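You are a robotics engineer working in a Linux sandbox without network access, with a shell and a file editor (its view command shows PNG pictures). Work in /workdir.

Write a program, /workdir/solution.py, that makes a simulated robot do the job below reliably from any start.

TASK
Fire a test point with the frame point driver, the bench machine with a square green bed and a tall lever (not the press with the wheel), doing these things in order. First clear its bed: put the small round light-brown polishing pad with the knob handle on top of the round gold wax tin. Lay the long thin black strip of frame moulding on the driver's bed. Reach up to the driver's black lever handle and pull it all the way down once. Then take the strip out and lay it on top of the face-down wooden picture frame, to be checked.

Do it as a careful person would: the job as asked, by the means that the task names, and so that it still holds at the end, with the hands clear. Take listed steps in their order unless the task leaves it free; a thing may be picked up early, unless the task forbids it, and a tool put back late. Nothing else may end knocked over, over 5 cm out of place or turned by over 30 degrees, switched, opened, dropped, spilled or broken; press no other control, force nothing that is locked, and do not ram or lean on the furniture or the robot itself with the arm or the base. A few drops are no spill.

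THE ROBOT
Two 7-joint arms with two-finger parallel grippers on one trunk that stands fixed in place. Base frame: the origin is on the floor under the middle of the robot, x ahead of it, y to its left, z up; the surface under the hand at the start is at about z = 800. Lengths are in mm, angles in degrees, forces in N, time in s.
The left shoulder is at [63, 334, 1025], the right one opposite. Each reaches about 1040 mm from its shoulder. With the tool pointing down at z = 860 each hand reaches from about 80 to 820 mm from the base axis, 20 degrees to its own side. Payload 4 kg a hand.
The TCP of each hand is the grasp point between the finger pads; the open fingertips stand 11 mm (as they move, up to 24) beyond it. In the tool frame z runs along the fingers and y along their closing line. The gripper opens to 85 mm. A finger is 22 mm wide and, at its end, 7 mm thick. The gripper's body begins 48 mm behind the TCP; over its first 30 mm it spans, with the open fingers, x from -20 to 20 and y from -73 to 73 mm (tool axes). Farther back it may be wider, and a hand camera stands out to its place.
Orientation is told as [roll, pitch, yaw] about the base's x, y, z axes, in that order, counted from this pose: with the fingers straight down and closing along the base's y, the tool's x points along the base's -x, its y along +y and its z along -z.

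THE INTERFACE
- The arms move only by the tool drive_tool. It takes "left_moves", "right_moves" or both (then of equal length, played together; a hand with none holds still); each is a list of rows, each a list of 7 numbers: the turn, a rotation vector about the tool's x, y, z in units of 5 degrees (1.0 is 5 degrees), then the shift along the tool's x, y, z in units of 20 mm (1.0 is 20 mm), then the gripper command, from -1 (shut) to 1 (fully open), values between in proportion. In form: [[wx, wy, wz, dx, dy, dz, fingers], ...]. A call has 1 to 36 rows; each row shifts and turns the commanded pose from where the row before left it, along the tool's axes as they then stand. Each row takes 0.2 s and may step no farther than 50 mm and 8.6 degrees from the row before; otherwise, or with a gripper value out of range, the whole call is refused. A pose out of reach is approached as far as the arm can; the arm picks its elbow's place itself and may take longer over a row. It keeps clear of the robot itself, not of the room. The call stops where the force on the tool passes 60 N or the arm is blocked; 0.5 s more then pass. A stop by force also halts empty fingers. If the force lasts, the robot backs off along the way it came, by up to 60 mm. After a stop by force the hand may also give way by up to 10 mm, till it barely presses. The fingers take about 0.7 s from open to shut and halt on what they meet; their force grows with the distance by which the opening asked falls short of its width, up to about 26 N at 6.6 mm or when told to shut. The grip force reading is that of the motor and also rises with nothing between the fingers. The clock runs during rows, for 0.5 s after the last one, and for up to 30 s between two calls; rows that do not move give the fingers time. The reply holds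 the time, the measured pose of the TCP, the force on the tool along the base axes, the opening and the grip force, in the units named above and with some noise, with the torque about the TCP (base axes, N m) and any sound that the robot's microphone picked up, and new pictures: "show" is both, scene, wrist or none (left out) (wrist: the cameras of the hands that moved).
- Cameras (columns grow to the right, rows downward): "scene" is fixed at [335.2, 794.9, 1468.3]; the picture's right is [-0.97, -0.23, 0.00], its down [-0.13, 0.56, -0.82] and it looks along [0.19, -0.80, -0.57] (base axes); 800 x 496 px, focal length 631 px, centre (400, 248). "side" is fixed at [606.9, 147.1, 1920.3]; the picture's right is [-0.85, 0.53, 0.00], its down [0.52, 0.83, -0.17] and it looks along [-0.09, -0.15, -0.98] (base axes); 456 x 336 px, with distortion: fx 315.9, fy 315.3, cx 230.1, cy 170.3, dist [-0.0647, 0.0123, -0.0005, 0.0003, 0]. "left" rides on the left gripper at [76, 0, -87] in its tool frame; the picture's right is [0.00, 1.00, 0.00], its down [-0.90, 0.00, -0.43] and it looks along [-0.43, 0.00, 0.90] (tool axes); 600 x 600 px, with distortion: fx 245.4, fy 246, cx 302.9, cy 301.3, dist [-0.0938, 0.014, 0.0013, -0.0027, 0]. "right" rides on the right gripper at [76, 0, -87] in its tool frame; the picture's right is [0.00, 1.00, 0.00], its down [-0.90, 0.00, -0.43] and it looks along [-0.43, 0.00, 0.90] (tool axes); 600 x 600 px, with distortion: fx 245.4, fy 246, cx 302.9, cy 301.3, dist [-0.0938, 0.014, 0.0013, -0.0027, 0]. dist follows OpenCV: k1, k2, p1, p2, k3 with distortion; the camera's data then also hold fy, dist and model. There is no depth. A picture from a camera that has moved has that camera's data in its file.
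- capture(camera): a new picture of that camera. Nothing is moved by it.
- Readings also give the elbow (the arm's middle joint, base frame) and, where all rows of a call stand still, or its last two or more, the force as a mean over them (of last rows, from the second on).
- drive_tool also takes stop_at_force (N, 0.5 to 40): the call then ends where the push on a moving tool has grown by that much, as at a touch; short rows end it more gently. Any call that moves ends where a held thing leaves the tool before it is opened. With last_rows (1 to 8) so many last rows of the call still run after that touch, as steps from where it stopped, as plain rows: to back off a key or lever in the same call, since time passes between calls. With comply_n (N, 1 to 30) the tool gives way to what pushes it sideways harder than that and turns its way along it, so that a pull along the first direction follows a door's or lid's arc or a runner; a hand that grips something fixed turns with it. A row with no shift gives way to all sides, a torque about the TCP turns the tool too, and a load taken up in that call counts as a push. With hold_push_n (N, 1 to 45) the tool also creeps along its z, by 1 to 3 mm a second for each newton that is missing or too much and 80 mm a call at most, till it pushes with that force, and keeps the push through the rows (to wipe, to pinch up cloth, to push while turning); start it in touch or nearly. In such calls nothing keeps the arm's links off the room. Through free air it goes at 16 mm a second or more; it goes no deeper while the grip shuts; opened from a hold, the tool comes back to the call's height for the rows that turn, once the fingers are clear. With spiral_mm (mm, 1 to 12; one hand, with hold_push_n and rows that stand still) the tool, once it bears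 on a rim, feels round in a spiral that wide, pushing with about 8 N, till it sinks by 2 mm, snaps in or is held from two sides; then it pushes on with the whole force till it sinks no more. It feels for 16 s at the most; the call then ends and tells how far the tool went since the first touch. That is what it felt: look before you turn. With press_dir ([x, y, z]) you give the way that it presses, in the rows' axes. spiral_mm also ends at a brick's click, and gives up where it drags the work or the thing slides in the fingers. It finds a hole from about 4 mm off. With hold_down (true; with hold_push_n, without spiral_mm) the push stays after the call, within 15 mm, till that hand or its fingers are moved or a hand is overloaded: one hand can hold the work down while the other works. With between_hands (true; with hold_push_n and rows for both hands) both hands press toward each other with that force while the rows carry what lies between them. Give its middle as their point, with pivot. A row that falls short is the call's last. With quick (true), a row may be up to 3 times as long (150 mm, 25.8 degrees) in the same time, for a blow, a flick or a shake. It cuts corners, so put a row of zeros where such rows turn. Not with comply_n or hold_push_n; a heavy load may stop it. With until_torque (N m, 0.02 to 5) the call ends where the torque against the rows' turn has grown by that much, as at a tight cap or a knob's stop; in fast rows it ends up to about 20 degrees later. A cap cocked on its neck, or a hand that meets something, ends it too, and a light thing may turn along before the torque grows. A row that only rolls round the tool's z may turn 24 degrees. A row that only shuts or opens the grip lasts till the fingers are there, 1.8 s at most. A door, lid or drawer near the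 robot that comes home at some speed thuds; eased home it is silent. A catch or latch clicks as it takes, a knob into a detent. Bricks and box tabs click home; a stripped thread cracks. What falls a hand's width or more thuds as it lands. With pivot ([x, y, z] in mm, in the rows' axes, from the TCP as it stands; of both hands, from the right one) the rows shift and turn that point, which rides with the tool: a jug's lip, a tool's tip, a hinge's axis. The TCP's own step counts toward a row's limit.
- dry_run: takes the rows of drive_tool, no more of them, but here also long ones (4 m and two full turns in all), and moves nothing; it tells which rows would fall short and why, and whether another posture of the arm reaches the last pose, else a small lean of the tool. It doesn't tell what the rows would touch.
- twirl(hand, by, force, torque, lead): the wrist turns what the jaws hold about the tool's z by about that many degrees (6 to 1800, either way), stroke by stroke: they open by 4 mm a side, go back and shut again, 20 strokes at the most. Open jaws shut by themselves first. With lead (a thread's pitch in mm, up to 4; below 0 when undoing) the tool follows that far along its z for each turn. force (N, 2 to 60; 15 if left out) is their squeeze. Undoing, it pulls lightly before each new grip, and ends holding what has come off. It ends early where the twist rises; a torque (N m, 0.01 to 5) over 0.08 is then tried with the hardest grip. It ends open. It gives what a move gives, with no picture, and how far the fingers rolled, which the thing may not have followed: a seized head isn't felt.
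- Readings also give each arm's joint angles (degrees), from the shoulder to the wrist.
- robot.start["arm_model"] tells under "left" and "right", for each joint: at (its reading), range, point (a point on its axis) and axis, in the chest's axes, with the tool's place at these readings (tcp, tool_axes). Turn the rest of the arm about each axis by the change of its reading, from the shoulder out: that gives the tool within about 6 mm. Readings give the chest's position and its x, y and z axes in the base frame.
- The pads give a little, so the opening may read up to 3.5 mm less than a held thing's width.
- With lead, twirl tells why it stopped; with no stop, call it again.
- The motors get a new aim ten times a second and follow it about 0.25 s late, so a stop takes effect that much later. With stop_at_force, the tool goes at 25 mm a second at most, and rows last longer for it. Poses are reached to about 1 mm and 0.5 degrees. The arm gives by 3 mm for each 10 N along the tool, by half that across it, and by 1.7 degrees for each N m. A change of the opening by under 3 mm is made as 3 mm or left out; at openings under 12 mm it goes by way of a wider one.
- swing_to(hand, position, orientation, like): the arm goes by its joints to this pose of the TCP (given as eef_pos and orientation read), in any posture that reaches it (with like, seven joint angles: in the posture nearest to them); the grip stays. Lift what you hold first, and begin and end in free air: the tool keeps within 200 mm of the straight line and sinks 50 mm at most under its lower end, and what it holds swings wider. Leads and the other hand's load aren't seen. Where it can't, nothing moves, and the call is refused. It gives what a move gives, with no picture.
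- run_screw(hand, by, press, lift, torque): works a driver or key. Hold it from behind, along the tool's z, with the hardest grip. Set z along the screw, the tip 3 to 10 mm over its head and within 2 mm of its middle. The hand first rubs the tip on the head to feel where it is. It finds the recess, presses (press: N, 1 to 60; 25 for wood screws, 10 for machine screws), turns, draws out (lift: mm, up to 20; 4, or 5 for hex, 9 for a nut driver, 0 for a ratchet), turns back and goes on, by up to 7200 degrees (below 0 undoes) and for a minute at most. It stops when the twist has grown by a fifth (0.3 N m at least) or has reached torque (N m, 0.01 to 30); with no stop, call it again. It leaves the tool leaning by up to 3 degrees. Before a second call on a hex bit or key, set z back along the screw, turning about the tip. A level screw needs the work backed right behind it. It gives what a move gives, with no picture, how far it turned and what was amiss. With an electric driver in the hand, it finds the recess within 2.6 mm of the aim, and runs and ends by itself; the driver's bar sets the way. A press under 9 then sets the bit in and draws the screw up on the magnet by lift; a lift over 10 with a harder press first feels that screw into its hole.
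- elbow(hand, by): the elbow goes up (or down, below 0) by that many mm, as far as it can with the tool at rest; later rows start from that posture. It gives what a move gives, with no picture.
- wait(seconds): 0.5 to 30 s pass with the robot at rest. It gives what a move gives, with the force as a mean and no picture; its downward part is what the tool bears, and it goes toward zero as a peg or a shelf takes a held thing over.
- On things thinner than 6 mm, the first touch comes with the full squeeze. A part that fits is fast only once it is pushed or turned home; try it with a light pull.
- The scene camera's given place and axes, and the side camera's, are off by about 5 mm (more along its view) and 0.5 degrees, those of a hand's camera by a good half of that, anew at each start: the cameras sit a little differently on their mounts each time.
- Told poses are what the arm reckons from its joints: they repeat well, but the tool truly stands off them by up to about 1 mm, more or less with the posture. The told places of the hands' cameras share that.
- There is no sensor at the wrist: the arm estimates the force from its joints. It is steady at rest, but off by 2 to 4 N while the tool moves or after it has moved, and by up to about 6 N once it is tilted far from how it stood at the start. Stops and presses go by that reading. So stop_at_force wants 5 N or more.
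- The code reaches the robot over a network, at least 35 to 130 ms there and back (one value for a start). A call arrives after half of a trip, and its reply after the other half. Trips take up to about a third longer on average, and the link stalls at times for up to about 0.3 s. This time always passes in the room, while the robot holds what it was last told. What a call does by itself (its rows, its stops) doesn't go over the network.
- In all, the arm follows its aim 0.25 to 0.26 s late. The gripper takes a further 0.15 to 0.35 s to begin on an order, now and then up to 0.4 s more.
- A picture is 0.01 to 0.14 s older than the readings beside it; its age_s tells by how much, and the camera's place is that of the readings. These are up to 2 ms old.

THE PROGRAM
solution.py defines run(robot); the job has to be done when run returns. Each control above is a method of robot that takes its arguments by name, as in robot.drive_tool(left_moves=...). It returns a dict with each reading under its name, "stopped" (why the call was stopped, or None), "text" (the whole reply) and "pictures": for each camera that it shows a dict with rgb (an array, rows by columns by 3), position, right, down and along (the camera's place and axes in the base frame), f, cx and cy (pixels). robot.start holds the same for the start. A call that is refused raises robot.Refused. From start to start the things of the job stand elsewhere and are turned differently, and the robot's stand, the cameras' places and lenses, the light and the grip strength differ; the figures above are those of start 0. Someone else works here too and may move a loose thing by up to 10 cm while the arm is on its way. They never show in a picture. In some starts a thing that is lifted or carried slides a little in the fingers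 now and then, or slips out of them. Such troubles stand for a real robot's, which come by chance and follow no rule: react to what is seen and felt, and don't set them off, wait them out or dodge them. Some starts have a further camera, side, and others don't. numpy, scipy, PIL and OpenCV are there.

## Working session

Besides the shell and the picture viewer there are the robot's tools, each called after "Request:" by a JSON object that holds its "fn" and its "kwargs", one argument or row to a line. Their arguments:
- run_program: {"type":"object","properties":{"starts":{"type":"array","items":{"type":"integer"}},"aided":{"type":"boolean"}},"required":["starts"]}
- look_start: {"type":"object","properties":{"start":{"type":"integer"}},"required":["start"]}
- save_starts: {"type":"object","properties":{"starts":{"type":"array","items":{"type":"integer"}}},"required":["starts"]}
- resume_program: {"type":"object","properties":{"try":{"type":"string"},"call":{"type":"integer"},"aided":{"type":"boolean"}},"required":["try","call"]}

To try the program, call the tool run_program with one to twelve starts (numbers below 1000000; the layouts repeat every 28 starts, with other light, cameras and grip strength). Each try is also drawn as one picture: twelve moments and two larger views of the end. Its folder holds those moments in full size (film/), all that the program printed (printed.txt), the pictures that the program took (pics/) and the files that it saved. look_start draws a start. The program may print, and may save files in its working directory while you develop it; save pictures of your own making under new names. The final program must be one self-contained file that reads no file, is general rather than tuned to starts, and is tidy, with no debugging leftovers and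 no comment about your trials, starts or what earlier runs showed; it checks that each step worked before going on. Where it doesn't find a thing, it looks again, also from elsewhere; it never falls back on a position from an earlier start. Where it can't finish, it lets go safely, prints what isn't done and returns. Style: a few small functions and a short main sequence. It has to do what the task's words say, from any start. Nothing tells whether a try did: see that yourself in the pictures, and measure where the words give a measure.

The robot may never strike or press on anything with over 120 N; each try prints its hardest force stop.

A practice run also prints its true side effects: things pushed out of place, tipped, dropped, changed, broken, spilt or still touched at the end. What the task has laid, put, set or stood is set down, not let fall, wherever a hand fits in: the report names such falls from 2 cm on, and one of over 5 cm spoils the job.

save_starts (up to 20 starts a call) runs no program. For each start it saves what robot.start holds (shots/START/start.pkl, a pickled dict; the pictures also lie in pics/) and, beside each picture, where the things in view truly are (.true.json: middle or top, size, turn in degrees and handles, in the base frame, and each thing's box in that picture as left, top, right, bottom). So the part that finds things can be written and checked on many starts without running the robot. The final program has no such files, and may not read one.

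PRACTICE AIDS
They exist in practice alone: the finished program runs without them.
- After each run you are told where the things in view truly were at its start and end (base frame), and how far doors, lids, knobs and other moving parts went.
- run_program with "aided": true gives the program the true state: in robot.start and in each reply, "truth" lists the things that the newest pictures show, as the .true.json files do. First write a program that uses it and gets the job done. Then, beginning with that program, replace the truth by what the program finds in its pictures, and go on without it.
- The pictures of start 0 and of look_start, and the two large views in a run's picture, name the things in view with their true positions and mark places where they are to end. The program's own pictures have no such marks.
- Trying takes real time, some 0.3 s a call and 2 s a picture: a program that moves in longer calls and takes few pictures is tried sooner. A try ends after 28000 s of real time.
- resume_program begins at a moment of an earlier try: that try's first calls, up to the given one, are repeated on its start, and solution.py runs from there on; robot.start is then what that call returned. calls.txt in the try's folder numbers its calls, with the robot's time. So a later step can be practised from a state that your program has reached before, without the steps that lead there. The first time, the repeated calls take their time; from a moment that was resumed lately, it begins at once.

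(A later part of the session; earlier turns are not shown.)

```bash
cd /workdir; ls runs | tail -20; ls runs/034_start232; cat runs/034_start232/printed.txt; wc -l solution.py src/*.py
```

```text
033_start149
033_start150
033_start151
033_start153
033_start159
033_start160
033_start163
033_start167
034_start224
034_start225
034_start226
034_start227
034_start229
034_start232
034_start239
034_start243
034_start247
034_start249
034_start250
034_start251
calls.txt
film
film.png
pics
printed.txt
solution.py
clear bed: the polishing pad has moved
load strip: the strip met something on its way
load strip: no clear way was found
load strip: no clear way was found
load strip: no clear way was found
load strip: no clear way was found
load strip: no clear way was found
load strip: no clear way was found
load strip: no clear way was found
load strip: no clear way was found
load strip: no clear way was found
load strip: no clear way was found
load strip: no clear way was found
Not done: load strip, pull lever, unload strip, check pad
  1243 solution.py
   125 src/a_head.py
   134 src/b_arm.py
   410 src/c_see.py
    22 src/c_truth.py
   157 src/d_plan.py
   423 src/e_job.py
    13 src/x_res.py
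    18 src/x_tip.py
    35 src/z_dev.py
  2580 total
```

```bash
cd /workdir; cat src/a_head.py src/b_arm.py
```

```text
"""Fire a test point with the frame point driver.

The hand cameras find the things; every motion is rehearsed on a model of the arm before it is
made; every step is checked and, if need be, done again. Lengths in mm, angles in degrees.
"""
import math
from collections import namedtuple
from itertools import combinations
from operator import itemgetter

import cv2
import numpy as np
from scipy.optimize import least_squares, minimize
from scipy.spatial.transform import Rotation

HANDS = {"left": 1, "right": -1}
X, Y, Z = np.eye(3)
BENCH = 800.0               # height of the bench top
CLUTTER = BENCH + 35        # top of books and the like
MACHINES = BENCH + 315      # top of the other bench machines
HIGH = BENCH + 420          # the tool is in free air from here up
WORK_ROOM = 230             # how far round the things of the job no other machine stands
LOOKOUTS = [(300, 260, 0), (520, 300, -80), (600, 240, -30)]    # x, y and heading of the left hand; the first is home

# The driver. Its frame lies in the middle of the bed's top, with x toward the column.
BED = np.array([270.0, 240.0, 22.0])
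DRIVER_PARTS = [((0, 0, -11), BED), ((72, 0, 5.5), (8, 230, 11)),       # bed, fence
                ((50, 0, 57), (50, 44, 52)), ((100, 0, 42), (50, 50, 84))]  # head, column
PIVOT, LEVER_LENGTH, LEVER_REST, LEVER_TRAVEL = np.array([85.0, 0, 89]), 210.0, 18.0, 62.0
HANDLE_LENGTH, HANDLE_WIDTH = 90.0, 23.0
UNDER_RAM, BEFORE_RAM = 37.0, -20.0     # x of the strip for firing, and clear of the head

# The loose things. Their frames lie in the middle of their undersides.
STRIP = np.array([297.0, 22.0, 16.0])
FRAME = np.array([200.0, 160.0, 16.0])
TIN_RADIUS, TIN_HEIGHT, TIN_TOP = 45.0, 16.0, 13.0
PAD_RADIUS, KNOB_RADIUS, KNOB_HEIGHT = 25.0, 14.0, 46.0
PAD_TIPPED = 105.0          # the tilt of the pad when it lies on its side

FINGER_TIP, FINGER_WIDTH, FULL_GAP = 23.6, 22.0, 85.0


class Trouble(Exception):
    """A step did not go as it should."""


# ---------------------------------------------------------------- poses (4 x 4 matrices)

def pose(at=(0, 0, 0), heading=0.0, pitch=0.0):
    """Turned to the heading, with its x raised by the pitch."""
    c, s = math.cos(math.radians(heading)), math.sin(math.radians(heading))
    level, up = math.cos(math.radians(pitch)), math.sin(math.radians(pitch))
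    return np.array([[c * level, -s, -c * up, at[0]], [s * level, c, -s * up, at[1]],
                     [up, 0, level, at[2]], [0, 0, 0, 1.0]])


def tool_pose(at, heading, lean):
    """Fingers down and leaning toward the heading, the camera on the side that they lean to."""
    return pose(at, heading, lean) @ np.diag([1.0, -1, -1, 1])


def shifted(start, by):
    result = start.copy()
    result[:3, 3] += by
    return result


def backed(tool, by):
    return shifted(tool, -by * tool[:3, 2])


def carried(frame, points):
    return np.asarray(points, float) @ np.swapaxes(frame[..., :3, :3], -1, -2) + frame[..., None, :3, 3]


def place_of(frame):
    return frame[..., :3, 3]


def heading_of(frame):
    return np.degrees(np.arctan2(-frame[0, 1], frame[1, 1]))


def pitch_of(frame):
    return np.degrees(np.arctan2(frame[2, 0], frame[2, 2]))


def apart(a, b):
    return np.linalg.norm(place_of(a) - place_of(b), axis=-1)


def wrapped(angle, period=360.0):
    return (angle + period / 2) % period - period / 2


def turn_between(a, b):
    return Rotation.from_matrix(np.swapaxes(a[..., :3, :3], -1, -2) @ b[..., :3, :3]).as_rotvec()


def steps_between(a, b, length, angle):
    """Poses from a (left out) to b, at most that length and angle apart."""
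    turn = turn_between(a, b)
    turned = np.degrees(np.linalg.norm(turn, axis=-1))
    count = int(np.ceil(max(np.max(apart(a, b)) / length, np.max(turned) / angle, 1)))
    for part in np.arange(1, count + 1) / count:
        step = a + part * (b - a)
        step[..., :3, :3] = a[..., :3, :3] @ Rotation.from_rotvec(part * turn).as_matrix()
        yield step


def distance_to_segment(points, a, b):
    along = np.clip((points - a) @ (b - a) / max((b - a) @ (b - a), 1e-9), 0, 1)
    return np.linalg.norm(points - a - along[..., None] * (b - a), axis=-1)


def distance_to_box(points, middle, size):
    beyond = np.abs(points - middle) - np.asarray(size) / 2
    return np.linalg.norm(np.maximum(beyond, 0), axis=-1) + np.minimum(beyond.max(-1), 0)


def lever_pose(driver, pulled):
    """The handle's middle, with z along the lever and y along the handle."""
    return driver @ pose(PIVOT, 0, LEVER_REST + pulled) @ pose(LEVER_LENGTH * Z)


# ---------------------------------------------------------------- the arms

class Arm:
    """One arm: its model, its readings and its moves."""

    UPPER_ARM = [(0.4, 55), (0.6, 55), (0.8, 58), (1.0, 72)]            # share of its length, radius
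    FOREARM = [(0.2, 55), (0.4, 48), (0.6, 50), (0.8, 54), (1.0, 60)]
    HAND = np.array([[0, 0, -260, 50], [0, 0, -210, 45], [0, 0, -165, 47], [0, 0, -115, 42],
                     [0, 0, -78, 36], [55, 0, -165, 38], [76, 0, -102, 34], [0, 45, -62, 25],
                     [0, -45, -62, 25], [0, 26, -25, 17], [0, -26, -25, 17]], float)

    def __init__(self, cell, name):
        robot = cell.robot
        self.cell, self.robot, self.name, self.side = cell, robot, name, HANDS[name]
        model = robot.start["arm_model"][name]
        chest = pose(robot.start["chest position"])
        chest[:3, :3] = np.transpose(robot.start["chest axes"])
        self.zero, self.limits = np.radians(model["at"]), np.radians(model["range"])
        self.points = carried(chest, model["point"])
        self.axes = model["axis"] @ chest[:3, :3].T
        self.axes /= np.linalg.norm(self.axes, axis=1, keepdims=True)
        self.tool = chest @ pose(model["tcp"])
        self.tool[:3, :3] = chest[:3, :3] @ np.transpose(model["tool_axes"])
        self.opening, self.holding, self.grip = FULL_GAP, None, None
        self.mount, self.wood = np.zeros(6), np.zeros(3)    # its camera's error, and the bench's colour in it
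        self.read(robot.start)
        self.aim = self.at
        self.rest = self.posture_for(self.lookout(LOOKOUTS[0]))

    def lookout(self, place):
        x, y, heading = place
        return tool_pose([x, y * self.side, HIGH + 50], heading * self.side, 25)

    def read(self, reply):
        self.at = pose(reply[self.name + "_eef_pos"])
        turned = Rotation.from_euler("xyz", reply[self.name + "_orientation"], degrees=True)
        self.at[:3, :3] = turned.as_matrix() @ np.diag([-1.0, 1, -1])
        self.joints = np.radians(reply[self.name + "_joint angles"])
        self.gap = reply[self.name + "_finger_gap"]
        self.force = np.array(reply[self.name + "_contact_force"])

    def forward(self, joints):
        """Tool poses, joint places and joint axes for many postures at once."""
        link, points, axes = np.tile(np.eye(4), (len(joints), 1, 1)), [], []
        for point, axis, angle in zip(self.points, self.axes, (joints - self.zero).T):
            points.append(link[:, :3, :3] @ point + place_of(link))
            axes.append(link[:, :3, :3] @ axis)
            link[:, :3, :3] = link[:, :3, :3] @ Rotation.from_rotvec(np.outer(angle, axis)).as_matrix()
            link[:, :3, 3] = points[-1] - link[:, :3, :3] @ point
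        return link @ self.tool, np.stack(points, 1), np.stack(axes, 1)

    def solve(self, joints, goals, rounds):
        """Brings the postures to the goals by the least joint motion, as the robot does."""
        for _ in range(rounds):
            tool, points, axes = self.forward(joints)
            turn = (tool[:, :3, :3] @ turn_between(tool, goals)[..., None])[..., 0]
            error = np.hstack([(place_of(goals) - place_of(tool)) / 300, turn])
            rates = np.concatenate([np.cross(axes, place_of(tool)[:, None] - points) / 300, axes], 2)
            normal = np.swapaxes(rates, 1, 2) @ rates + 1e-3 * np.eye(6)
            step = (rates @ np.linalg.solve(normal, error[..., None]))[..., 0]
            step /= np.maximum(1, np.abs(step).max(1, keepdims=True) / 0.4)
            joints = np.clip(joints + step, *self.limits.T)
        return joints

    def posture_for(self, goal):
        """The posture with the elbow up and the wrist unwound."""
        return self.solve(np.radians([[0, 0, 0, 80, 0, 80, 0]]), goal[None], 30)[0]

    def spare(self, joints):
        """How far the postures are from a joint's limit, a straight elbow or a locked wrist or shoulder."""
        limit = np.minimum(joints - self.limits[:, 0], self.limits[:, 1] - joints).min(1)
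        lock = np.hypot(np.sin(joints[:, [1, 5]]), np.cos(joints[:, [2, 4]])).min(1)
        return np.min([np.degrees(limit), np.degrees(joints[:, 3]) - 15, 0.5 * np.degrees(lock) - 4], 0)

    def balls(self, joints):
        """Tool poses, and the arm as balls: their middles and radii."""
        tool, points, _ = self.forward(joints)
        shoulder, elbow, wrist = points[:, 1], points[:, 3], points[:, 5]
        links = [shoulder + part * (elbow - shoulder) for part, _ in self.UPPER_ARM]
        links += [elbow + part * (wrist - elbow) for part, _ in self.FOREARM]
        middles = np.concatenate([np.stack(links, 1), carried(tool, self.HAND[:, :3])], 1)
        return tool, middles, np.r_[[r for _, r in self.UPPER_ARM + self.FOREARM], self.HAND[:, 3]]

    def drive(self, way, step=30.0, **options):
        """Moves through the poses; returns why the move was stopped, if it was."""
        rows, last = [], self.aim
        fingers = 2 * self.opening / FULL_GAP - 1
        for goal in way:
            for following in steps_between(last, goal, step, 6.0):
                shift = last[:3, :3].T @ (place_of(following) - place_of(last))
                rows.append(np.r_[np.degrees(turn_between(last, following)) / 5, shift / 20, fingers].tolist())
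                last = following
        for first in range(0, len(rows), 36):
            reply = self.robot.drive_tool(**{self.name + "_moves": rows[first:first + 36]}, **options)
            self.read(reply)
            stopped = reply["stopped"] or ("out of reach" if "out of reach" in reply["text"] else None)
            if stopped:
                break
        self.aim = self.at if stopped else last
        if self.holding and (self.gap < 8 or "left the tool" in (stopped or "")):
            raise Trouble(f"the {self.release().name} slipped out of the fingers")
        return stopped

    def move(self, *way):
        stopped = self.drive(way, 10.0 if self.holding else 30.0)
        if stopped:
            raise Trouble(f"the {self.name} arm did not get through: {stopped}")

    def feel(self, *way, step=2.0, force=7.0):
        """Creeps through the poses; tells whether the tool met something."""
        return bool(self.drive(way, step, stop_at_force=force))

    def release(self):
        """Till it is seen again, what was held is taken to lie where it left the fingers."""
        thing, self.holding = self.holding, None
        if thing:
            self.cell.places[thing] = grounded(self.cell, thing, self.at @ np.linalg.inv(self.grip))
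        return thing

    def set_fingers(self, opening):
        self.release()
        self.opening = opening
        self.drive([self.aim])

    def swing(self, goal, posture):
        turned = Rotation.from_matrix(goal[:3, :3] @ np.diag([-1.0, 1, -1]))
        self.read(self.robot.swing_to(hand=self.name, position=place_of(goal).tolist(),
                                      orientation=turned.as_euler("xyz", degrees=True).tolist(),
                                      like=np.degrees(posture).tolist()))
        self.aim = self.at
        if apart(self.at, goal) > 10:
            raise Trouble(f"the {self.name} arm did not swing to its place")
```

```bash
cd /workdir; cat src/d_plan.py; cat src/e_job.py
```

```text
# ---------------------------------------------------------------- planning

Plan = namedtuple("Plan", "way load cost choice")   # tool poses, balls held (tool frame), dislike, details
FAIR, UNFIT = 18.0, 1000.0                          # the cost of a good plan, and of a leg that can't be driven


class Dice:
    """A row of numbers from 0 to 1 that stands for all the free choices of a plan."""

    def __init__(self, genes):
        self.genes = iter(genes)

    def between(self, low, high):
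        return low + next(self.genes) * (high - low)

    def pick(self, *options):
        return options[int(self.between(0, len(options) - 1e-9))]


def clearance(cell, arm, joints, load=None, lever=True):
    """The tool poses of many postures, and how clear of everything they are (1: amply, 0: touching)."""
    tool, middles, radii = arm.balls(joints)
    to_driver = np.linalg.inv(cell.places[DRIVER])
    own = carried(to_driver, middles)
    gaps = [distance_to_box(own, *part) - radii for part in DRIVER_PARTS[2:]]
    if lever:
        handle = lever_pose(np.eye(4), 0)
        ends = carried(handle, [-HANDLE_LENGTH / 2 * Y, HANDLE_LENGTH / 2 * Y])
        gaps.append(distance_to_segment(own, PIVOT, place_of(handle)) - 7 - radii)
        gaps.append(distance_to_segment(own, *ends) - HANDLE_WIDTH / 2 - radii)
    gaps.append(3 * (middles[..., 2] - CLUTTER - radii)[:, :-2])
    from_work = np.min([distance_to_segment(own[..., :2], np.zeros(2), spot[:2])
                        for spot in carried(to_driver, cell.work_spots)], 0)
    from_machines = np.max([WORK_ROOM - from_work, middles[..., 2] - MACHINES, -BED[0] / 2 - own[..., 0]], 0)
    gaps.append((from_machines - radii)[:, 3:])
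    gaps.append(cell.wall - middles[..., 0] - (middles[..., 2] - BENCH) / 5 - radii + 15)
    gaps.append(np.linalg.norm(middles[..., :2], axis=-1) - 70 - radii)
    other = cell.other(arm)
    _, others, other_radii = other.balls(other.joints[None])
    gaps += [np.linalg.norm(middles - middle, axis=-1) - radius - radii - 20
             for middle, radius in list(zip(others[0], other_radii))[::2]]
    if load is not None:
        held = carried(to_driver, carried(tool, load[..., :3]))
        margins = zip((3, 3, 1, 1), DRIVER_PARTS)
        gaps += [weight * (distance_to_box(held, *part) - load[..., 3]) for weight, part in margins]
    return tool, np.min([gap.min(1) for gap in gaps], 0) / 40


def rehearse(cell, arm, plans, joints, held=(), lever=np.inf):
    """What each plan costs when begun in its posture.

    held: the legs of the way on which the load has to stay clear of the driver, too.
    lever: the leg from which on the lever is no obstacle, but the thing to be taken.
    """
    ways, loads = np.array([plan.way for plan in plans]), np.array([plan.load for plan in plans])
    cost = np.array([plan.cost for plan in plans], float)
    allowed = np.minimum(0, clearance(cell, arm, joints)[1] - 0.1)
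    for leg in range(1, ways.shape[1]):
        worst = np.zeros(len(plans))
        for goals in steps_between(ways[:, leg - 1], ways[:, leg], 35.0, 10.0):
            before, joints = joints, arm.solve(joints, goals, 2)
            tool, clear = clearance(cell, arm, joints, loads if leg in held else None, leg < lever)
            spare, short = arm.spare(joints), apart(tool, goals)
            bad = (clear < allowed) | (spare < 1) | (short > 6) | (np.abs(joints - before).max(1) > 0.5)
            dislike = 10 * np.maximum(0, 1 - clear) ** 2 + 5 * np.maximum(0, 1 - spare / 15) ** 2
            worst = np.maximum(worst, dislike + bad * (UNFIT + short))
        cost += worst
    return cost


def search(cell, propose, judge, generations):
    """Breeds plans for the lowest cost; returns that cost and its plan."""
    genes = cell.random.random((300, 32))
    for spread in np.geomspace(0.3, 0.06, generations):
        plans = [propose(Dice(row)) for row in genes]
        cost = judge(plans)
        best = np.argsort(cost)[:24]
        children = genes[cell.random.choice(best, 120)]
        children += cell.random.normal(0, spread, children.shape) * (cell.random.random(children.shape) < 0.4)
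        genes = np.vstack([genes[best], children.clip(0, 1)])
    return cost[best[0]], plans[best[0]]


def cheapest(searches):
    """The best result of the searches; once one is good, the rest are spared."""
    results = []
    for result in searches:
        results.append(result)
        if result[0] < FAIR:
            break
    return min(results, key=itemgetter(0))


def choose(cell, propose, **conditions):
    """The best plan that begins in free air: its arm, itself and its first posture."""
    def best_for(arm):
        def with_seed(dice):
            return arm.rest + [dice.between(-by, by) for by in (1.2, 0.4, 1.2, 0.4, 1.4, 0.5, 1.4)], propose(dice)

        def postures_of(options):
            seeds, plans = zip(*options)
            return plans, arm.solve(np.array(seeds), np.array([plan.way[0] for plan in plans]), 15)

        def judge(options):
            plans, postures = postures_of(options)
            swing = np.min([clearance(cell, arm, arm.joints + part * (postures - arm.joints))[1]
                            for part in (0.25, 0.5, 0.75, 1.0)], 0)
            short = apart(arm.forward(postures)[0], np.array([plan.way[0] for plan in plans]))
            return (rehearse(cell, arm, plans, postures, **conditions) + UNFIT * ((swing < 0.6) | (short > 3))
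                    + 10 * np.maximum(0, 1.5 - swing) + 0.2 * np.linalg.norm(postures - arm.rest, axis=1))

        cost, option = search(cell, with_seed, judge, 10)
        (plan,), (posture,) = postures_of([option])
        return cost, arm, plan, posture

    cost, *best = cheapest(min(map(best_for, cell.arms), key=itemgetter(0)) for _ in range(4))
    if cost >= UNFIT:
        raise Trouble("no clear way was found")
    return best


def choose_from_here(cell, arm, propose, **conditions):
    """The best way that begins where the arm stands, and whether it is clear."""
    def judge(plans):
        return rehearse(cell, arm, plans, np.tile(arm.joints, (len(plans), 1)), **conditions)

    cost, plan = cheapest(search(cell, propose, judge, generations) for generations in (4, 12, 12))
    return plan.way[1:], cost < UNFIT


def effort(way):
    return sum(0.004 * apart(a, b) + 0.7 * np.linalg.norm(turn_between(a, b)) for a, b in zip(way, way[1:]))


def above(tool, dice):
    """A pose in free air from which the tool may come down to this one."""
    x, y, _ = place_of(tool)
    return shifted(tool, [dice.between(280, max(x, 300) + 40), y + dice.between(-160, 160), HIGH] - place_of(tool))


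def withdraw(cell, arm):
    """Takes an empty hand up into free air and back to its home."""
    def propose(dice):
        clear = shifted(backed(arm.aim, dice.between(0, 140)), dice.between(0, 100) * Z)
        top = above(clear, dice)
        top = dice.pick(top, tool_pose(place_of(top), dice.between(-60, 60), dice.between(20, 50)))
        return Plan([arm.aim, clear, top], (), effort([arm.aim, clear, top]), None)

    if apart(arm.at, arm.lookout(LOOKOUTS[0])) > 5:
        way, sure = choose_from_here(cell, arm, propose)
        if sure:
            arm.move(*way)
        elif arm.feel(*way, step=5.0):
            raise Trouble(f"the {arm.name} arm met something on its way out")
        arm.set_fingers(FULL_GAP)
        go_to_lookout(arm, LOOKOUTS[0])


# ---------------------------------------------------------------- picking up and setting down
#
# A route is a function from a thing's pose to its next poses: two that free it of its support,
# three through the air, and then its landing. "grips" and "routes" draw one of their kind from dice.

LOADS = {PAD: np.array([[0, 0, PAD_RADIUS, PAD_RADIUS]]),
         MOULDING: np.array([[x, 0, 12, 12] for x in np.linspace(-140, 140, 13)])}


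def level(at, heading, height):
    return pose([at[0], at[1], height], heading)


def in_hand(thing, grip):
    return np.c_[carried(np.linalg.inv(grip), LOADS[thing][:, :3]), LOADS[thing][:, 3]]


def hover(grasp):
    return shifted(backed(grasp, 35), 22 * Z)


def reach_for(cell, thing, grips, routes, opening):
    """Brings a hand over the thing, with a grip in which it can go the whole of some route."""
    def propose(dice):
        grip, dislike = grips(dice)
        grasp, route = seen @ grip, routes(dice)
        dislike += sum(30 * (np.linalg.norm(place_of(grasp) - spot) < 25) for spot in cell.misses)
        way = [above(hover(grasp), dice), hover(grasp), grasp] + [stop @ grip for stop in route(seen)]
        way.append(backed(way[-1], 60))
        return Plan(way, in_hand(thing, grip), dislike + effort(way), (grip, route))

    seen = cell.places[thing]
    arm, plan, posture = choose(cell, propose, held=(5, 6, 7))
    arm.grip, route = plan.choice
    arm.swing(plan.way[0], posture)
    arm.set_fingers(opening)
    arm.move(plan.way[1])
    if not look_again(cell, thing, arm):
        raise Trouble(f"the {thing.name} has moved")
    grasp = cell.places[thing] @ arm.grip
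    arm.move(hover(grasp))
    return arm, grasp, route


def close_on(arm, narrowest, widest):
    arm.set_fingers(0.0)
    return narrowest < arm.gap < widest


def carry(cell, arm, routes, known):
    """Carries what is held over its goal, by feel, as it may sag; returns the tool poses left of the route."""
    def propose(dice):
        route = routes(dice) if dice.between(0, 1) < 0.9 else known
        way = [arm.aim] + [stop @ arm.grip for stop in route(arm.aim @ np.linalg.inv(arm.grip))]
        return Plan(way, in_hand(arm.holding, arm.grip), effort(way), None)

    way, clear = choose_from_here(cell, arm, propose, held=(3, 4, 5))
    if not clear:
        raise Trouble(f"no clear way was found for the {arm.holding.name}")
    arm.move(*way[:2])
    if arm.feel(*way[2:5], step=12.0, force=10.0):
        raise Trouble(f"the {arm.holding.name} met something on its way")
    return way[5:]


def lower(arm, goal, beyond=15):
    """Lowers the tool by feel; tells whether what it holds, or its fingertips, came to stand."""
    return arm.feel(shifted(goal, 8 * Z), step=5.0) or arm.feel(shifted(goal, -beyond * Z))


def land(arm, goal):
    if not lower(arm, goal, 25):
        raise Trouble(f"nothing was felt under the {arm.holding.name}")


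def set_on(cell, arm, support, routes, known):
    """Sets what is held on a loose thing, following that thing if it has been moved."""
    for _ in range(3):
        goal, = carry(cell, arm, routes, known)
        if look_again(cell, support, arm):
            return land(arm, goal)
    raise Trouble(f"the {support.name} does not stay in its place")


def let_go(cell, arm, wider):
    arm.set_fingers(min(FULL_GAP, arm.gap + wider))
    arm.move(backed(arm.aim, 45))
    withdraw(cell, arm)


def make_safe(cell):
    """Sets down whatever is held and clears the hands."""
    for arm in cell.arms:
        if arm.holding:
            arm.feel(shifted(arm.aim, -80 * Z), step=3.0)
        if arm.opening == 0:
            arm.set_fingers(arm.gap + 7)
        if cell.wall:
            withdraw(cell, arm)


# ---------------------------------------------------------------- the pad

PAD_CARRY = BENCH + 36      # the height of its underside on the way: low, in case it slips


def take_pad(cell, grips, routes, width):
    arm, grasp, route = reach_for(cell, PAD, grips, routes, width + 20)
    if arm.feel(grasp, step=4.0):
        if apart(arm.at, grasp) > 18:
            raise Trouble("the fingers met something beside the pad")
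        arm.move(shifted(arm.aim, 3 * Z))
    if not close_on(arm, width - 8, width + 5):
        raise Trouble("the fingers missed the pad")
    arm.holding = PAD
    return arm, route


def flat_spots(cell):
    """Spots on the bed before the head, or on the bench behind it, with no edge round them."""
    spots = MAP[::4, ::4].reshape(-1, 2)
    heights = ground(cell, PAD, spots[:, None] + turned_part((25, 0), (55, 0))[:, :2])
    depth, aside = ((spots - place_of(cell.places[DRIVER])[:2]) @ cell.places[DRIVER][:2, :2]).T
    on_bed = (heights == BENCH + BED[2]).all(1) & (depth < BEFORE_RAM)
    on_bench = (heights == BENCH).all(1) & (depth > 0) & (spots[:, 0] < cell.wall - 80)
    return spots[on_bed | on_bench & (np.abs(aside) < WORK_ROOM - 30)]


def stand_pad_up(cell, pad):
    """Takes the lying pad across its disc and turns it so far that it tips back onto its felt."""
    def grips(dice):
        lean, roll = dice.between(-50, 40), dice.between(-15, 15)
        grip = pose(5 * Z, roll, PAD_TIPPED) @ backed(tool_pose((0, 0, 0), 0, lean), 11)
        return grip @ pose(heading=dice.pick(0, 180)), 0.1 * abs(lean) + 0.4 * abs(roll)

    def routes(dice):
        heading, tilt = heading_of(pad) + dice.between(-170, 170), dice.between(38, 48)
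        wish = place_of(pad)[:2] + [dice.between(-300, 300), dice.between(-300, 300)]
        spot = spots[np.argmin(np.linalg.norm(spots - wish, axis=1))]
        down = pose([*spot, ground(cell, PAD, spot) + PAD_RADIUS * np.sin(np.radians(tilt))], heading, -tilt)
        height = max(place_of(pad)[2] + 16, PAD_CARRY + PAD_RADIUS)
        return lambda held: [shifted(held, 3 * Z), shifted(held, (height - place_of(held)[2]) * Z),
                             pose([*spot, height], heading, -PAD_TIPPED),
                             pose([*spot, height], heading, -tilt), shifted(down, 15 * Z), down]

    spots = flat_spots(cell)
    arm, route = take_pad(cell, grips, routes, 2 * PAD_RADIUS)
    land(arm, *carry(cell, arm, routes, route))
    let_go(cell, arm, 30)


def put_pad_on_tin(cell):
    def grips(dice):
        lean = dice.between(10, 60)
        heading = dice.between(-110, 110) - heading_of(cell.places[PAD])
        return backed(tool_pose(KNOB_HEIGHT * Z, heading, lean), 4), 0.04 * lean

    def routes(dice):
        """Straight, or round either side of the driver's head."""
        turns = [dice.between(-90, 90) for _ in range(3)]
        aside, skipped = dice.pick(-1, 1) * dice.between(70, 220), dice.pick(0, 1, 2)
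        gates = carried(cell.places[DRIVER], [[dice.between(-90, 40), aside, 0], [dice.between(110, 240), aside, 0]])

        def route(pad):
            start, end = place_of(pad), place_of(cell.places[TIN])
            spots = [start] * (1 + skipped) + list(gates[skipped:]) + [end]
            stops = [level(spot, heading_of(pad) + turn, PAD_CARRY) for spot, turn in zip(spots, [0] + turns)]
            return [shifted(pad, 3 * Z), *stops, level(end, heading_of(stops[-1]), BENCH + TIN_TOP)]
        return route

    arm, route = take_pad(cell, grips, routes, 2 * KNOB_RADIUS)
    set_on(cell, arm, TIN, routes, route)
    let_go(cell, arm, 25)


def pad_is_on_tin(tin, pad):
    return pad[2, 2] > 0.9 and np.hypot(*(place_of(pad) - place_of(tin))[:2]) < TIN_RADIUS - PAD_RADIUS


def clear_bed(cell):
    _, pad = survey(cell, TIN, PAD)
    if pad[2, 2] < 0.5:
        stand_pad_up(cell, pad)
        if survey(cell, PAD)[0][2, 2] < 0.5:
            raise Trouble("the pad still lies on its side")
    put_pad_on_tin(cell)
    if not pad_is_on_tin(*survey(cell, TIN, PAD)):
        raise Trouble("the pad is not on the tin")


# ---------------------------------------------------------------- the strip

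STRIP_CARRY = BENCH + 46
STRIP_OPENING = 31.0        # leaves a finger room between the strip and the fence


def room_for_fingers(cell, grasp):
    """Whether the open fingers come down clear of the fence and of what stands beside the strip."""
    tips = carried(grasp, [[x, side * (STRIP_OPENING / 2 + y), FINGER_TIP - 6]
                           for x in (-11, 11) for y in (0, 4, 8, 12.5) for side in (-1, 1)])
    own = carried(np.linalg.inv(cell.places[DRIVER]), tips) * [1, 1, 0]
    higher = ground(cell, MOULDING, tips[:, :2]).max() - tips[:, 2].min()
    return distance_to_box(own, *DRIVER_PARTS[1]).min() > 0 and higher < 2


def slide_strip_clear(cell, arm):
    """Slides it under the shut fingertips toward the side that shows more bare bench."""
    strip, view = cell.places[MOULDING], take_view(cell, arm)
    along, across = np.moveaxis((MAP - place_of(strip)[:2]) @ strip[:2, :2], -1, 0)
    beside = (np.abs(along) < STRIP[0] / 2) & (np.abs(np.abs(across) - 40) < 20)
    wood = view.from_above(view.nearness("wood") * view.known, BENCH)
    away = np.sign(np.sum(wood * beside * np.sign(across))) * strip[:3, 1]
    trace('slide', away, np.sum(wood * beside * (across > 0)), np.sum(wood * beside * (across < 0)))
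    if lower(arm, shifted(strip @ arm.grip, STRIP[2] * Z + 3 * away), 6):
        arm.drive([shifted(arm.aim, 30 * away)], 3.0, hold_push_n=8.0, press_dir=(-arm.aim[2, :3]).tolist())
    arm.move(shifted(arm.aim, 30 * Z))


def take_strip(cell, routes):
    """Grips it across, as low as the fingers go, and a little short of its middle."""
    def grips(dice):
        lean, short = dice.between(22, 45), dice.between(0, 136)
        lowest = FINGER_TIP * np.cos(np.radians(lean)) + FINGER_WIDTH / 2 * np.sin(np.radians(lean))
        grip = pose(heading=dice.pick(0, 180)) @ tool_pose(
            [-short - 18 * np.sin(np.radians(lean)), 0, lowest + 1], 0, lean)
        cramped = not room_for_fingers(cell, cell.places[MOULDING] @ grip)
        return grip, 60 * cramped + 0.1 * lean + 0.002 * (short - 35) ** 2

    arm, grasp, route = reach_for(cell, MOULDING, grips, routes, STRIP_OPENING)
    lower(arm, grasp, 10)
    arm.move(shifted(arm.aim, 1.5 * Z))
    if not close_on(arm, 12, 27):
        cell.misses.append(place_of(grasp))
        arm.move(hover(grasp))
        if arm.gap < 8 and look_again(cell, MOULDING, arm) and place_of(cell.places[MOULDING])[2] < BENCH + 8:
            slide_strip_clear(cell, arm)
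        raise Trouble("the fingers missed the strip")
    arm.holding = MOULDING
    return arm, route


def out_from_head(cell, strip):
    """Where the strip has to be slid to before it can be lifted."""
    driver = cell.places[DRIVER]
    own = carried(np.linalg.inv(driver) @ strip, LOADS[MOULDING][:, :3])
    under = own[(np.abs(own[:, 1]) < 45) & (own[:, 0] < 75), 0]
    return shifted(strip, -np.max(under - BEFORE_RAM, initial=0) * driver[:3, 0])


def strip_routes(cell, landings):
    """Routes by way of a place where the strip can be turned; landings(choice) gives their last poses."""
    def routes(dice):
        choice, share, turned = dice.between(0, 1), dice.between(0, 1), min(1, dice.between(0, 1.5))
        aside = np.array([dice.between(-120, 120), dice.between(-120, 120), 0]) * np.sin(np.pi * share)

        def route(strip):
            raised, last = shifted(strip, 3 * Z), landings(choice)
            out = out_from_head(cell, raised)
            start, end, heading = place_of(out), place_of(last[0]), heading_of(out)
            turn = wrapped(heading_of(last[0]) - heading)
            return [raised, out, level(start, heading, max(STRIP_CARRY, start[2] + 15)),
                    level(start + share * (end - start) + aside, heading + turned * turn, STRIP_CARRY),
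                    level(end, heading + turn, STRIP_CARRY), *last]
        return route
    return routes


def strip_is_under_ram(driver, strip):
    own = np.linalg.inv(driver) @ strip
    x, y, z = place_of(own)
    return abs(x - UNDER_RAM) < 12 and abs(y) < 45 and abs(z) < 14 and abs(wrapped(heading_of(own) - 90, 180)) < 10


def load_strip(cell):
    def landings(choice):
        return [cell.places[DRIVER] @ pose(x * X, 90 if choice < 0.5 else -90) for x in (BEFORE_RAM, UNDER_RAM)]

    survey(cell, PICTURE_FRAME, MOULDING)
    routes = strip_routes(cell, landings)
    arm, route = take_strip(cell, routes)
    landing, end = carry(cell, arm, routes, route)
    land(arm, landing)
    end = shifted(end, (place_of(arm.at) - place_of(landing)) * Z)
    arm.move(shifted(arm.aim, 4 * Z))
    if arm.feel(shifted(end, 4 * Z), step=5.0):
        arm.move(shifted(arm.aim, -6 * cell.places[DRIVER][:3, 0]))
    arm.feel(shifted(arm.aim, -8 * Z))
    let_go(cell, arm, 7)
    if not strip_is_under_ram(*survey(cell, DRIVER, MOULDING)):
        raise Trouble("the strip is not under the ram")


def strip_is_on_frame(frame, strip):
    x, y, z = place_of(np.linalg.inv(frame) @ strip)
    return abs(x) < 45 and abs(y) < 35 and abs(z - FRAME[2]) < 14 and abs(pitch_of(strip)) < 3.5


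def unload_strip(cell):
    def landings(choice):
        """Across the frame's middle, turned so that the ends stay off the driver's bed."""
        laid = [cell.places[PICTURE_FRAME] @ pose(FRAME[2] * Z, heading)
                for heading in 360 * choice + np.arange(0, 180, 10)]
        own = carried(np.linalg.inv(cell.places[DRIVER]) @ laid, LOADS[MOULDING][:, :3])
        return [laid[np.argmax(np.minimum(distance_to_box(own, *DRIVER_PARTS[0]).min(1), 45))]]

    survey(cell, PICTURE_FRAME, MOULDING)
    routes = strip_routes(cell, landings)
    arm, route = take_strip(cell, routes)
    set_on(cell, arm, PICTURE_FRAME, routes, route)
    let_go(cell, arm, 14)
    if not strip_is_on_frame(*survey(cell, PICTURE_FRAME, MOULDING)):
        raise Trouble("the strip is not on the frame")


# ---------------------------------------------------------------- the lever

def lever_angle(cell, arm):
    """How far the lever is pulled, going by the hand that holds it."""
    x, _, z = place_of(np.linalg.inv(cell.places[DRIVER]) @ arm.at @ np.linalg.inv(arm.grip)) - PIVOT
    return np.degrees(np.arctan2(-x, z)) - LEVER_REST


def lever_arc(cell, grip, start, end):
    count = int(abs(end - start) // 5) + 2
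    return [lever_pose(cell.places[DRIVER], angle) @ grip for angle in np.linspace(start, end, count)[1:]]


def take_handle(cell):
    """The fingers close along the handle's path, so that one of them pushes it all the way."""
    def propose(dice):
        lean = dice.between(25, 80)
        grip = pose(heading=dice.pick(-90, 90)) @ tool_pose([-27, 0, 0], 0, lean) @ pose(-5 * Z, dice.pick(0, 180))
        grasp = lever_pose(cell.places[DRIVER], 0) @ grip
        way = [above(backed(grasp, 90), dice), backed(grasp, 90), grasp]
        return Plan(way + lever_arc(cell, grip, 0, LEVER_TRAVEL + 6), (), 0.03 * abs(lean - 60), grip)

    arm, plan, posture = choose(cell, propose, lever=2)
    arm.grip = plan.choice
    arm.swing(plan.way[0], posture)
    arm.set_fingers(55.0)
    arm.move(plan.way[1])
    if arm.feel(plan.way[2], step=5.0):
        raise Trouble("the fingers met something beside the handle")
    if not close_on(arm, HANDLE_WIDTH - 4, HANDLE_WIDTH + 5):
        raise Trouble("the fingers missed the handle")
    arm.set_fingers(arm.gap + 4)
    return arm


def press_to_stop(cell, arm):
    """Pulls the lever, the last part in short steps; tells whether it came to rest on its stop."""
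    arm.drive(lever_arc(cell, arm.grip, 0, LEVER_TRAVEL - 6), 12.0)
    angles = [0.0, lever_angle(cell, arm)]
    for asked in LEVER_TRAVEL + np.arange(-4.5, 18, 1.5):
        arm.drive([lever_pose(cell.places[DRIVER], asked) @ arm.grip], 12.0)
        angles.append(lever_angle(cell, arm))
        trace('lever', asked, angles[-1])
        stalled = angles[-3] > LEVER_TRAVEL - 4 and np.ptp(angles[-3:]) < 1.1
        if stalled or np.linalg.norm(arm.force) > 50:
            return angles[-1] > LEVER_TRAVEL - 3
    return False


def pull_lever(cell):
    if not cell.fired:
        arm = take_handle(cell)
        cell.fired = press_to_stop(cell, arm)
        arm.drive(lever_arc(cell, arm.grip, lever_angle(cell, arm), 0), 15.0)
        let_go(cell, arm, 25)
    if not cell.fired:
        survey(cell, DRIVER)
        raise Trouble("the lever did not come down to its stop")


# ---------------------------------------------------------------- the job

class Cell:
    """The robot and what it knows of the bench."""

    def __init__(self, robot):
        self.robot, self.random = robot, np.random.default_rng(0)
        self.arms = [Arm(self, name) for name in HANDS]
        self.places, self.work_spots, self.wall = {}, [], None
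        self.scenery = []       # first views, less the pad: what looks like it in these is something else
        self.misses, self.fired = [], False

    def other(self, arm):
        return self.arms[1 - self.arms.index(arm)]


def check_pad(cell):
    if not pad_is_on_tin(*survey(cell, TIN, PAD)):
        clear_bed(cell)


def succeeds(cell, step):
    try:
        step(cell)
        return True
    except (Trouble, cell.robot.Refused) as trouble:
        print(f"{step.__name__.replace('_', ' ')}: {trouble}")
        return False


def attempt(cell, step, tries=12):
    for _ in range(tries):
        if succeeds(cell, step):
            return True
        if not any(succeeds(cell, make_safe) for _ in range(4)):
            break
    return False


def run(robot):
    cell = Cell(robot)
    steps = [get_ready, clear_bed, load_strip, pull_lever, unload_strip, check_pad]
    for done, step in enumerate(steps):
        if not attempt(cell, step):
            print("Not done:", ", ".join(left.__name__.replace("_", " ") for left in steps[done:]))
            return
    print("Done: the point is fired, the pad is on the tin and the strip lies on the frame.")
```

View /workdir/runs/034_start232/film.png

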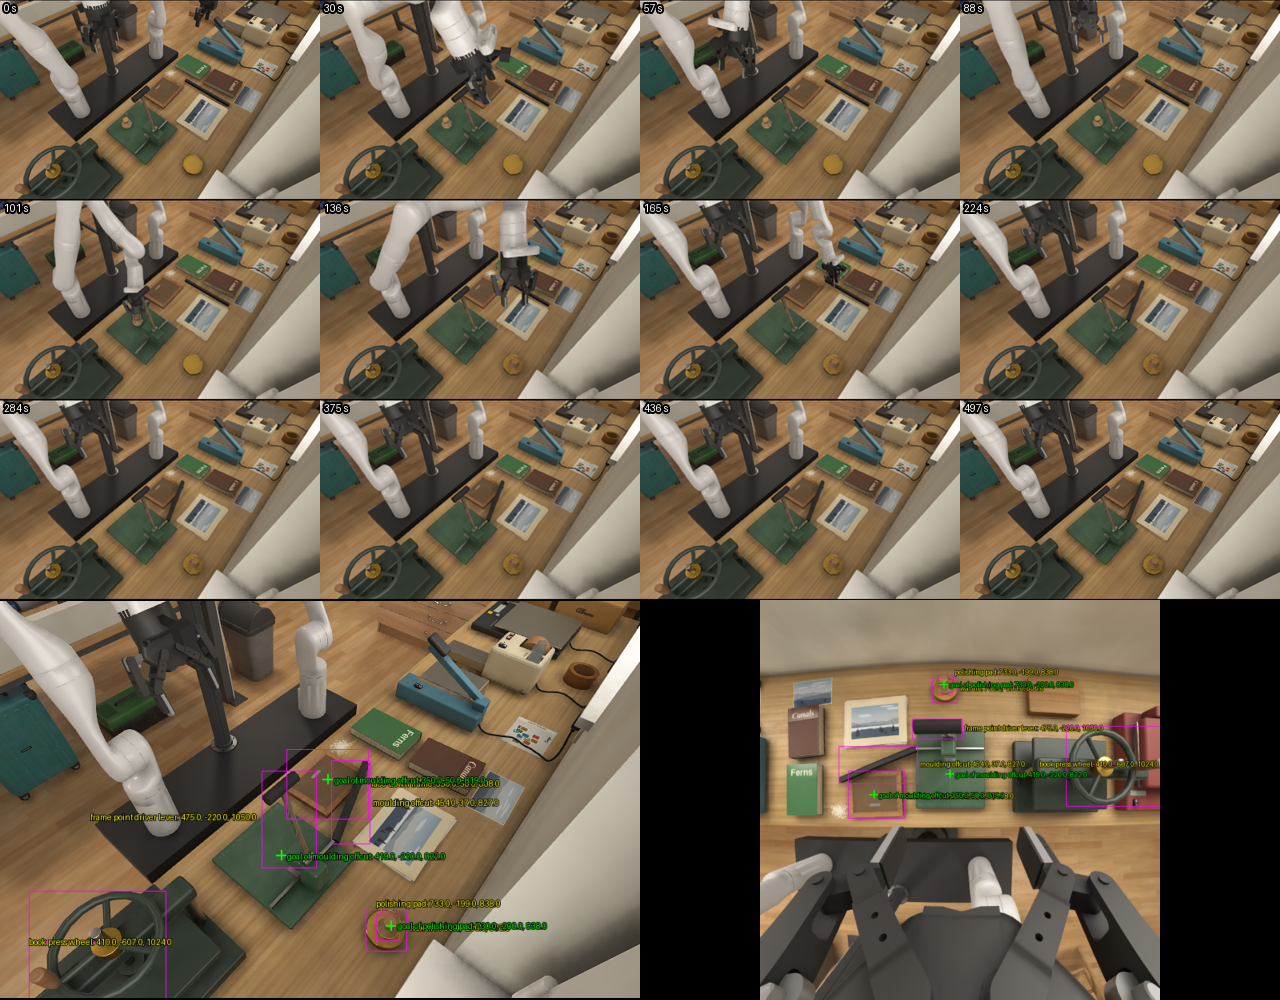

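```bash
cd /workdir; cat runs/034_start232/calls.txt | cut -c1-260 | head -100; ls runs/034_start232/pics runs/034_start232/film | head -120; cat dev/fake.py
```

```text
1 0.1 s capture
2 1.6 s drive_tool
3 11.7 s swing_to
4 11.8 s capture
5 15.5 s swing_to
6 15.7 s capture
7 21.3 s swing_to
8 21.5 s capture
9 22.3 s capture
10 23.1 s drive_tool
11 30.0 s swing_to
12 30.1 s capture
13 33.9 s swing_to
14 34.0 s capture
15 39.6 s swing_to
16 39.8 s capture
17 40.4 s capture
18 40.5 s capture
19 42.9 s capture
20 43.1 s capture
21 43.3 s capture
22 57.2 s swing_to
23 58.6 s drive_tool
24 61.5 s drive_tool
25 61.6 s capture
26 65.9 s drive_tool
27 67.4 s drive_tool
28 72.3 s swing_to
29 72.5 s capture
30 72.6 s capture
31 87.5 s swing_to
32 88.9 s drive_tool
33 91.7 s drive_tool
34 91.8 s capture
35 93.4 s drive_tool
36 96.8 s drive_tool
37 98.2 s drive_tool
38 100.7 s drive_tool
39 118.1 s drive_tool
40 126.2 s drive_tool
41 126.4 s capture
42 127.9 s drive_tool
43 130.2 s drive_tool
44 131.4 s drive_tool
45 132.6 s drive_tool
46 135.9 s drive_tool
47 137.2 s drive_tool
48 140.5 s swing_to
49 140.6 s capture
50 140.7 s capture
51 142.2 s capture
52 142.3 s capture
53 154.5 s swing_to
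54 156.2 s drive_tool
55 159.9 s drive_tool
56 160.0 s capture
57 162.4 s drive_tool
58 165.1 s drive_tool
59 167.3 s drive_tool
60 168.1 s drive_tool
61 169.3 s drive_tool
62 171.4 s drive_tool
63 178.3 s drive_tool
64 181.3 s drive_tool
65 182.7 s drive_tool
66 186.8 s drive_tool
67 188.4 s drive_tool
68 193.3 s swing_to
69 193.4 s capture
70 193.6 s capture
71 223.7 s capture
72 223.9 s capture
73 254.0 s capture
74 254.2 s capture
75 284.3 s capture
76 284.4 s capture
77 314.5 s capture
78 314.7 s capture
79 344.9 s capture
80 345.1 s capture
81 375.2 s capture
82 375.4 s capture
83 405.5 s capture
84 405.7 s capture
85 435.8 s capture
86 435.9 s capture
87 466.1 s capture
88 466.2 s capture
89 496.3 s capture
90 496.5 s capture
runs/034_start232/film:
00_0s.png
01_30s.png
02_57s.png
03_88s.png
04_101s.png
05_136s.png
06_165s.png
07_224s.png
08_284s.png
09_375s.png
10_436s.png
11_497s.png

runs/034_start232/pics:
000_left.json
000_left.png
000_right.json
000_right.png
000_scene.json
000_scene.png
000_side.json
000_side.png
001_left.json
001_left.png
005_left.json
005_left.png
007_left.json
007_left.png
010_left.json
010_left.png
011_right.json
011_right.png
015_right.json
015_right.png
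017_right.json
017_right.png
020_right.json
020_right.png
021_left.json
021_left.png
022_right.json
022_right.png
023_left.json
023_left.png
024_left.json
024_left.png
025_right.json
025_right.png
030_right.json
030_right.png
036_left.json
036_left.png
037_right.json
037_right.png
042_right.json
042_right.png
053_right.json
053_right.png
062_left.json
062_left.png
063_right.json
063_right.png
064_left.json
064_left.png
065_right.json
065_right.png
070_left.json
070_left.png
086_left.json
086_left.png
087_right.json
087_right.png
088_left.json
088_left.png
090_right.json
090_right.png
091_left.json
091_left.png
093_right.json
093_right.png
094_left.json
094_left.png
096_right.json
096_right.png
097_left.json
097_left.png
099_right.json
099_right.png
100_left.json
100_left.png
102_right.json
102_right.png
103_left.json
103_left.png
105_right.json
105_right.png
106_left.json
106_left.png
108_right.json
108_right.png
109_left.json
109_left.png
111_right.json
111_right.png
112_left.json
112_left.png
114_right.json
114_right.png
115_left.json
115_left.png
117_right.json
117_right.png
"""Kinematic stand-in for the robot: checks plans offline (perception replaced by truth)."""
import sys,time,os,numpy as np,types,traceback
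sys.path.insert(0,'/workdir'); from tr import start,truth
src=''.join(open('/workdir/src/'+f).read() for f in ['a_head.py','b_arm.py','c_see.py','d_plan.py','e_job.py'])
M=types.ModuleType('M'); M.trace=lambda *a:None; exec(compile(src,'sol','exec'),M.__dict__)
class Refused(Exception): pass
class Fake:
    Refused=Refused
    def __init__(s,n):
        s.start=start(n); T=truth(n); b=T['frame point driver bed']['top']; s.d=M.pose([b[0]+16,b[1],822]); o=lambda x,y,z,h=0:M.pose([b[0]+x,b[1]+y,z],h)
        s.P={M.DRIVER:s.d,M.PAD:o(-59,-30,822),M.TIN:o(311,20,800),M.MOULDING:o(129,431,800),M.PICTURE_FRAME:o(-69,270,800,-88)}; s.P0=dict(s.P); s.wall=b[0]+431
        s.robot=s; s.A={h:M.Arm(s,h) for h in M.HANDS}; s.q={h:a.joints for h,a in s.A.items()}; s.gap={h:85 for h in s.A}; s.aim={h:a.at for h,a in s.A.items()}; s.held=None
    def reply(s,stopped=None):
        r={'stopped':stopped,'text':''}
        for h,a in s.A.items():
            T=a.forward(s.q[h][None])[0][0]
            r.update({h+'_eef_pos':T[:3,3],h+'_orientation':M.Rotation.from_matrix(T[:3,:3]@np.diag([-1.,1,-1])).as_euler('xyz',degrees=True),h+'_joint angles':np.degrees(s.q[h]),h+'_finger_gap':s.gap[h],h+'_contact_force':[0,0,0]})
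        return r
    def swing_to(s,hand,position,orientation,like):
        s.q[hand]=np.radians(like); s.aim[hand]=s.A[hand].forward(s.q[hand][None])[0][0]; return s.reply()
    def drive_tool(s,stop_at_force=None,**k):
        (n,rows),=k.items(); h=n.split('_')[0]; a=s.A[h]; who=[f.name for f in traceback.extract_stack()]; stop=None
        if 'lower' in who and np.linalg.norm(rows[0][3:6])<=0.101: stop='touch'; rows=rows[:4]
        for r in rows:
            assert np.linalg.norm(r[:3])*5<=8.6 and np.linalg.norm(r[3:6])*20<=50 and -1<=r[6]<=1
            D=np.eye(4); D[:3,:3]=M.Rotation.from_rotvec(np.radians(5*np.array(r[:3]))).as_matrix(); D[:3,3]=20*np.array(r[3:6])
            s.aim[h]=s.aim[h]@D; s.q[h]=a.solve(s.q[h][None],s.aim[h][None],4)[0]
        if M.apart(a.forward(s.q[h][None])[0][0],s.aim[h])>6: stop='short'
        g=(r[6]+1)*42.5; t=M.PAD if 'take_pad' in who else M.MOULDING if 'take_strip' in who else None
        if g==0 and t and 'close_on' in who: s.held=(t,np.linalg.inv(s.aim[h])@s.P[t])
        if g>0 and s.held:
            P=s.aim[h]@s.held[1]; s.P[s.held[0]]=M.settled(s.cell,s.held[0],M.pose(P[:3,3]-(12*M.Z if 'stand_pad_up' in who else 0),M.heading_of(P))); s.held=None
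        s.gap[h]=max(g,50 if "stand_pad_up" in who else 23)
        return s.reply(stop)
def survey(cell,*things):
    for t in things: cell.places[t]=cell.robot.P[t]
    return [cell.places[t] for t in things]
def get_ready(cell):
    f=cell.robot; f.cell=cell; cell.places.update(f.P); cell.wall=f.wall; P=f.P0
    for a in cell.arms: M.go_to_lookout(a,M.LOOKOUTS[0])
    cell.work_spots=[P[M.TIN][:3,3],P[M.PICTURE_FRAME][:3,3],*M.carried(P[M.MOULDING],[[-148,0,0],[148,0,0]])]
M.survey,M.get_ready,M.look_again=survey,get_ready,lambda *a:True
M.press_to_stop=lambda cell,arm:not arm.drive(M.lever_arc(cell,arm.grip,0,62),12.)
def show(f):
    def g(cell,*a,**k):
        out=f(cell,*a,**k); arm,plan,post=out; cost=M.rehearse(cell,arm,[plan],post[None],**k)[0]
        print(' |',arm.name[0],'%.0f/%.0f'%(cost-plan.cost,plan.cost),'l%.0f'%np.degrees(np.arccos(-plan.way[2][2,2])),end='')
        return out
    return g
M.choose=show(M.choose)
if __name__=='__main__':
    for n in map(int,sys.argv[1:]):
        print('start',n,truth(n)['frame point driver bed']['top'][:2],end=''); M.run(Fake(n))
```

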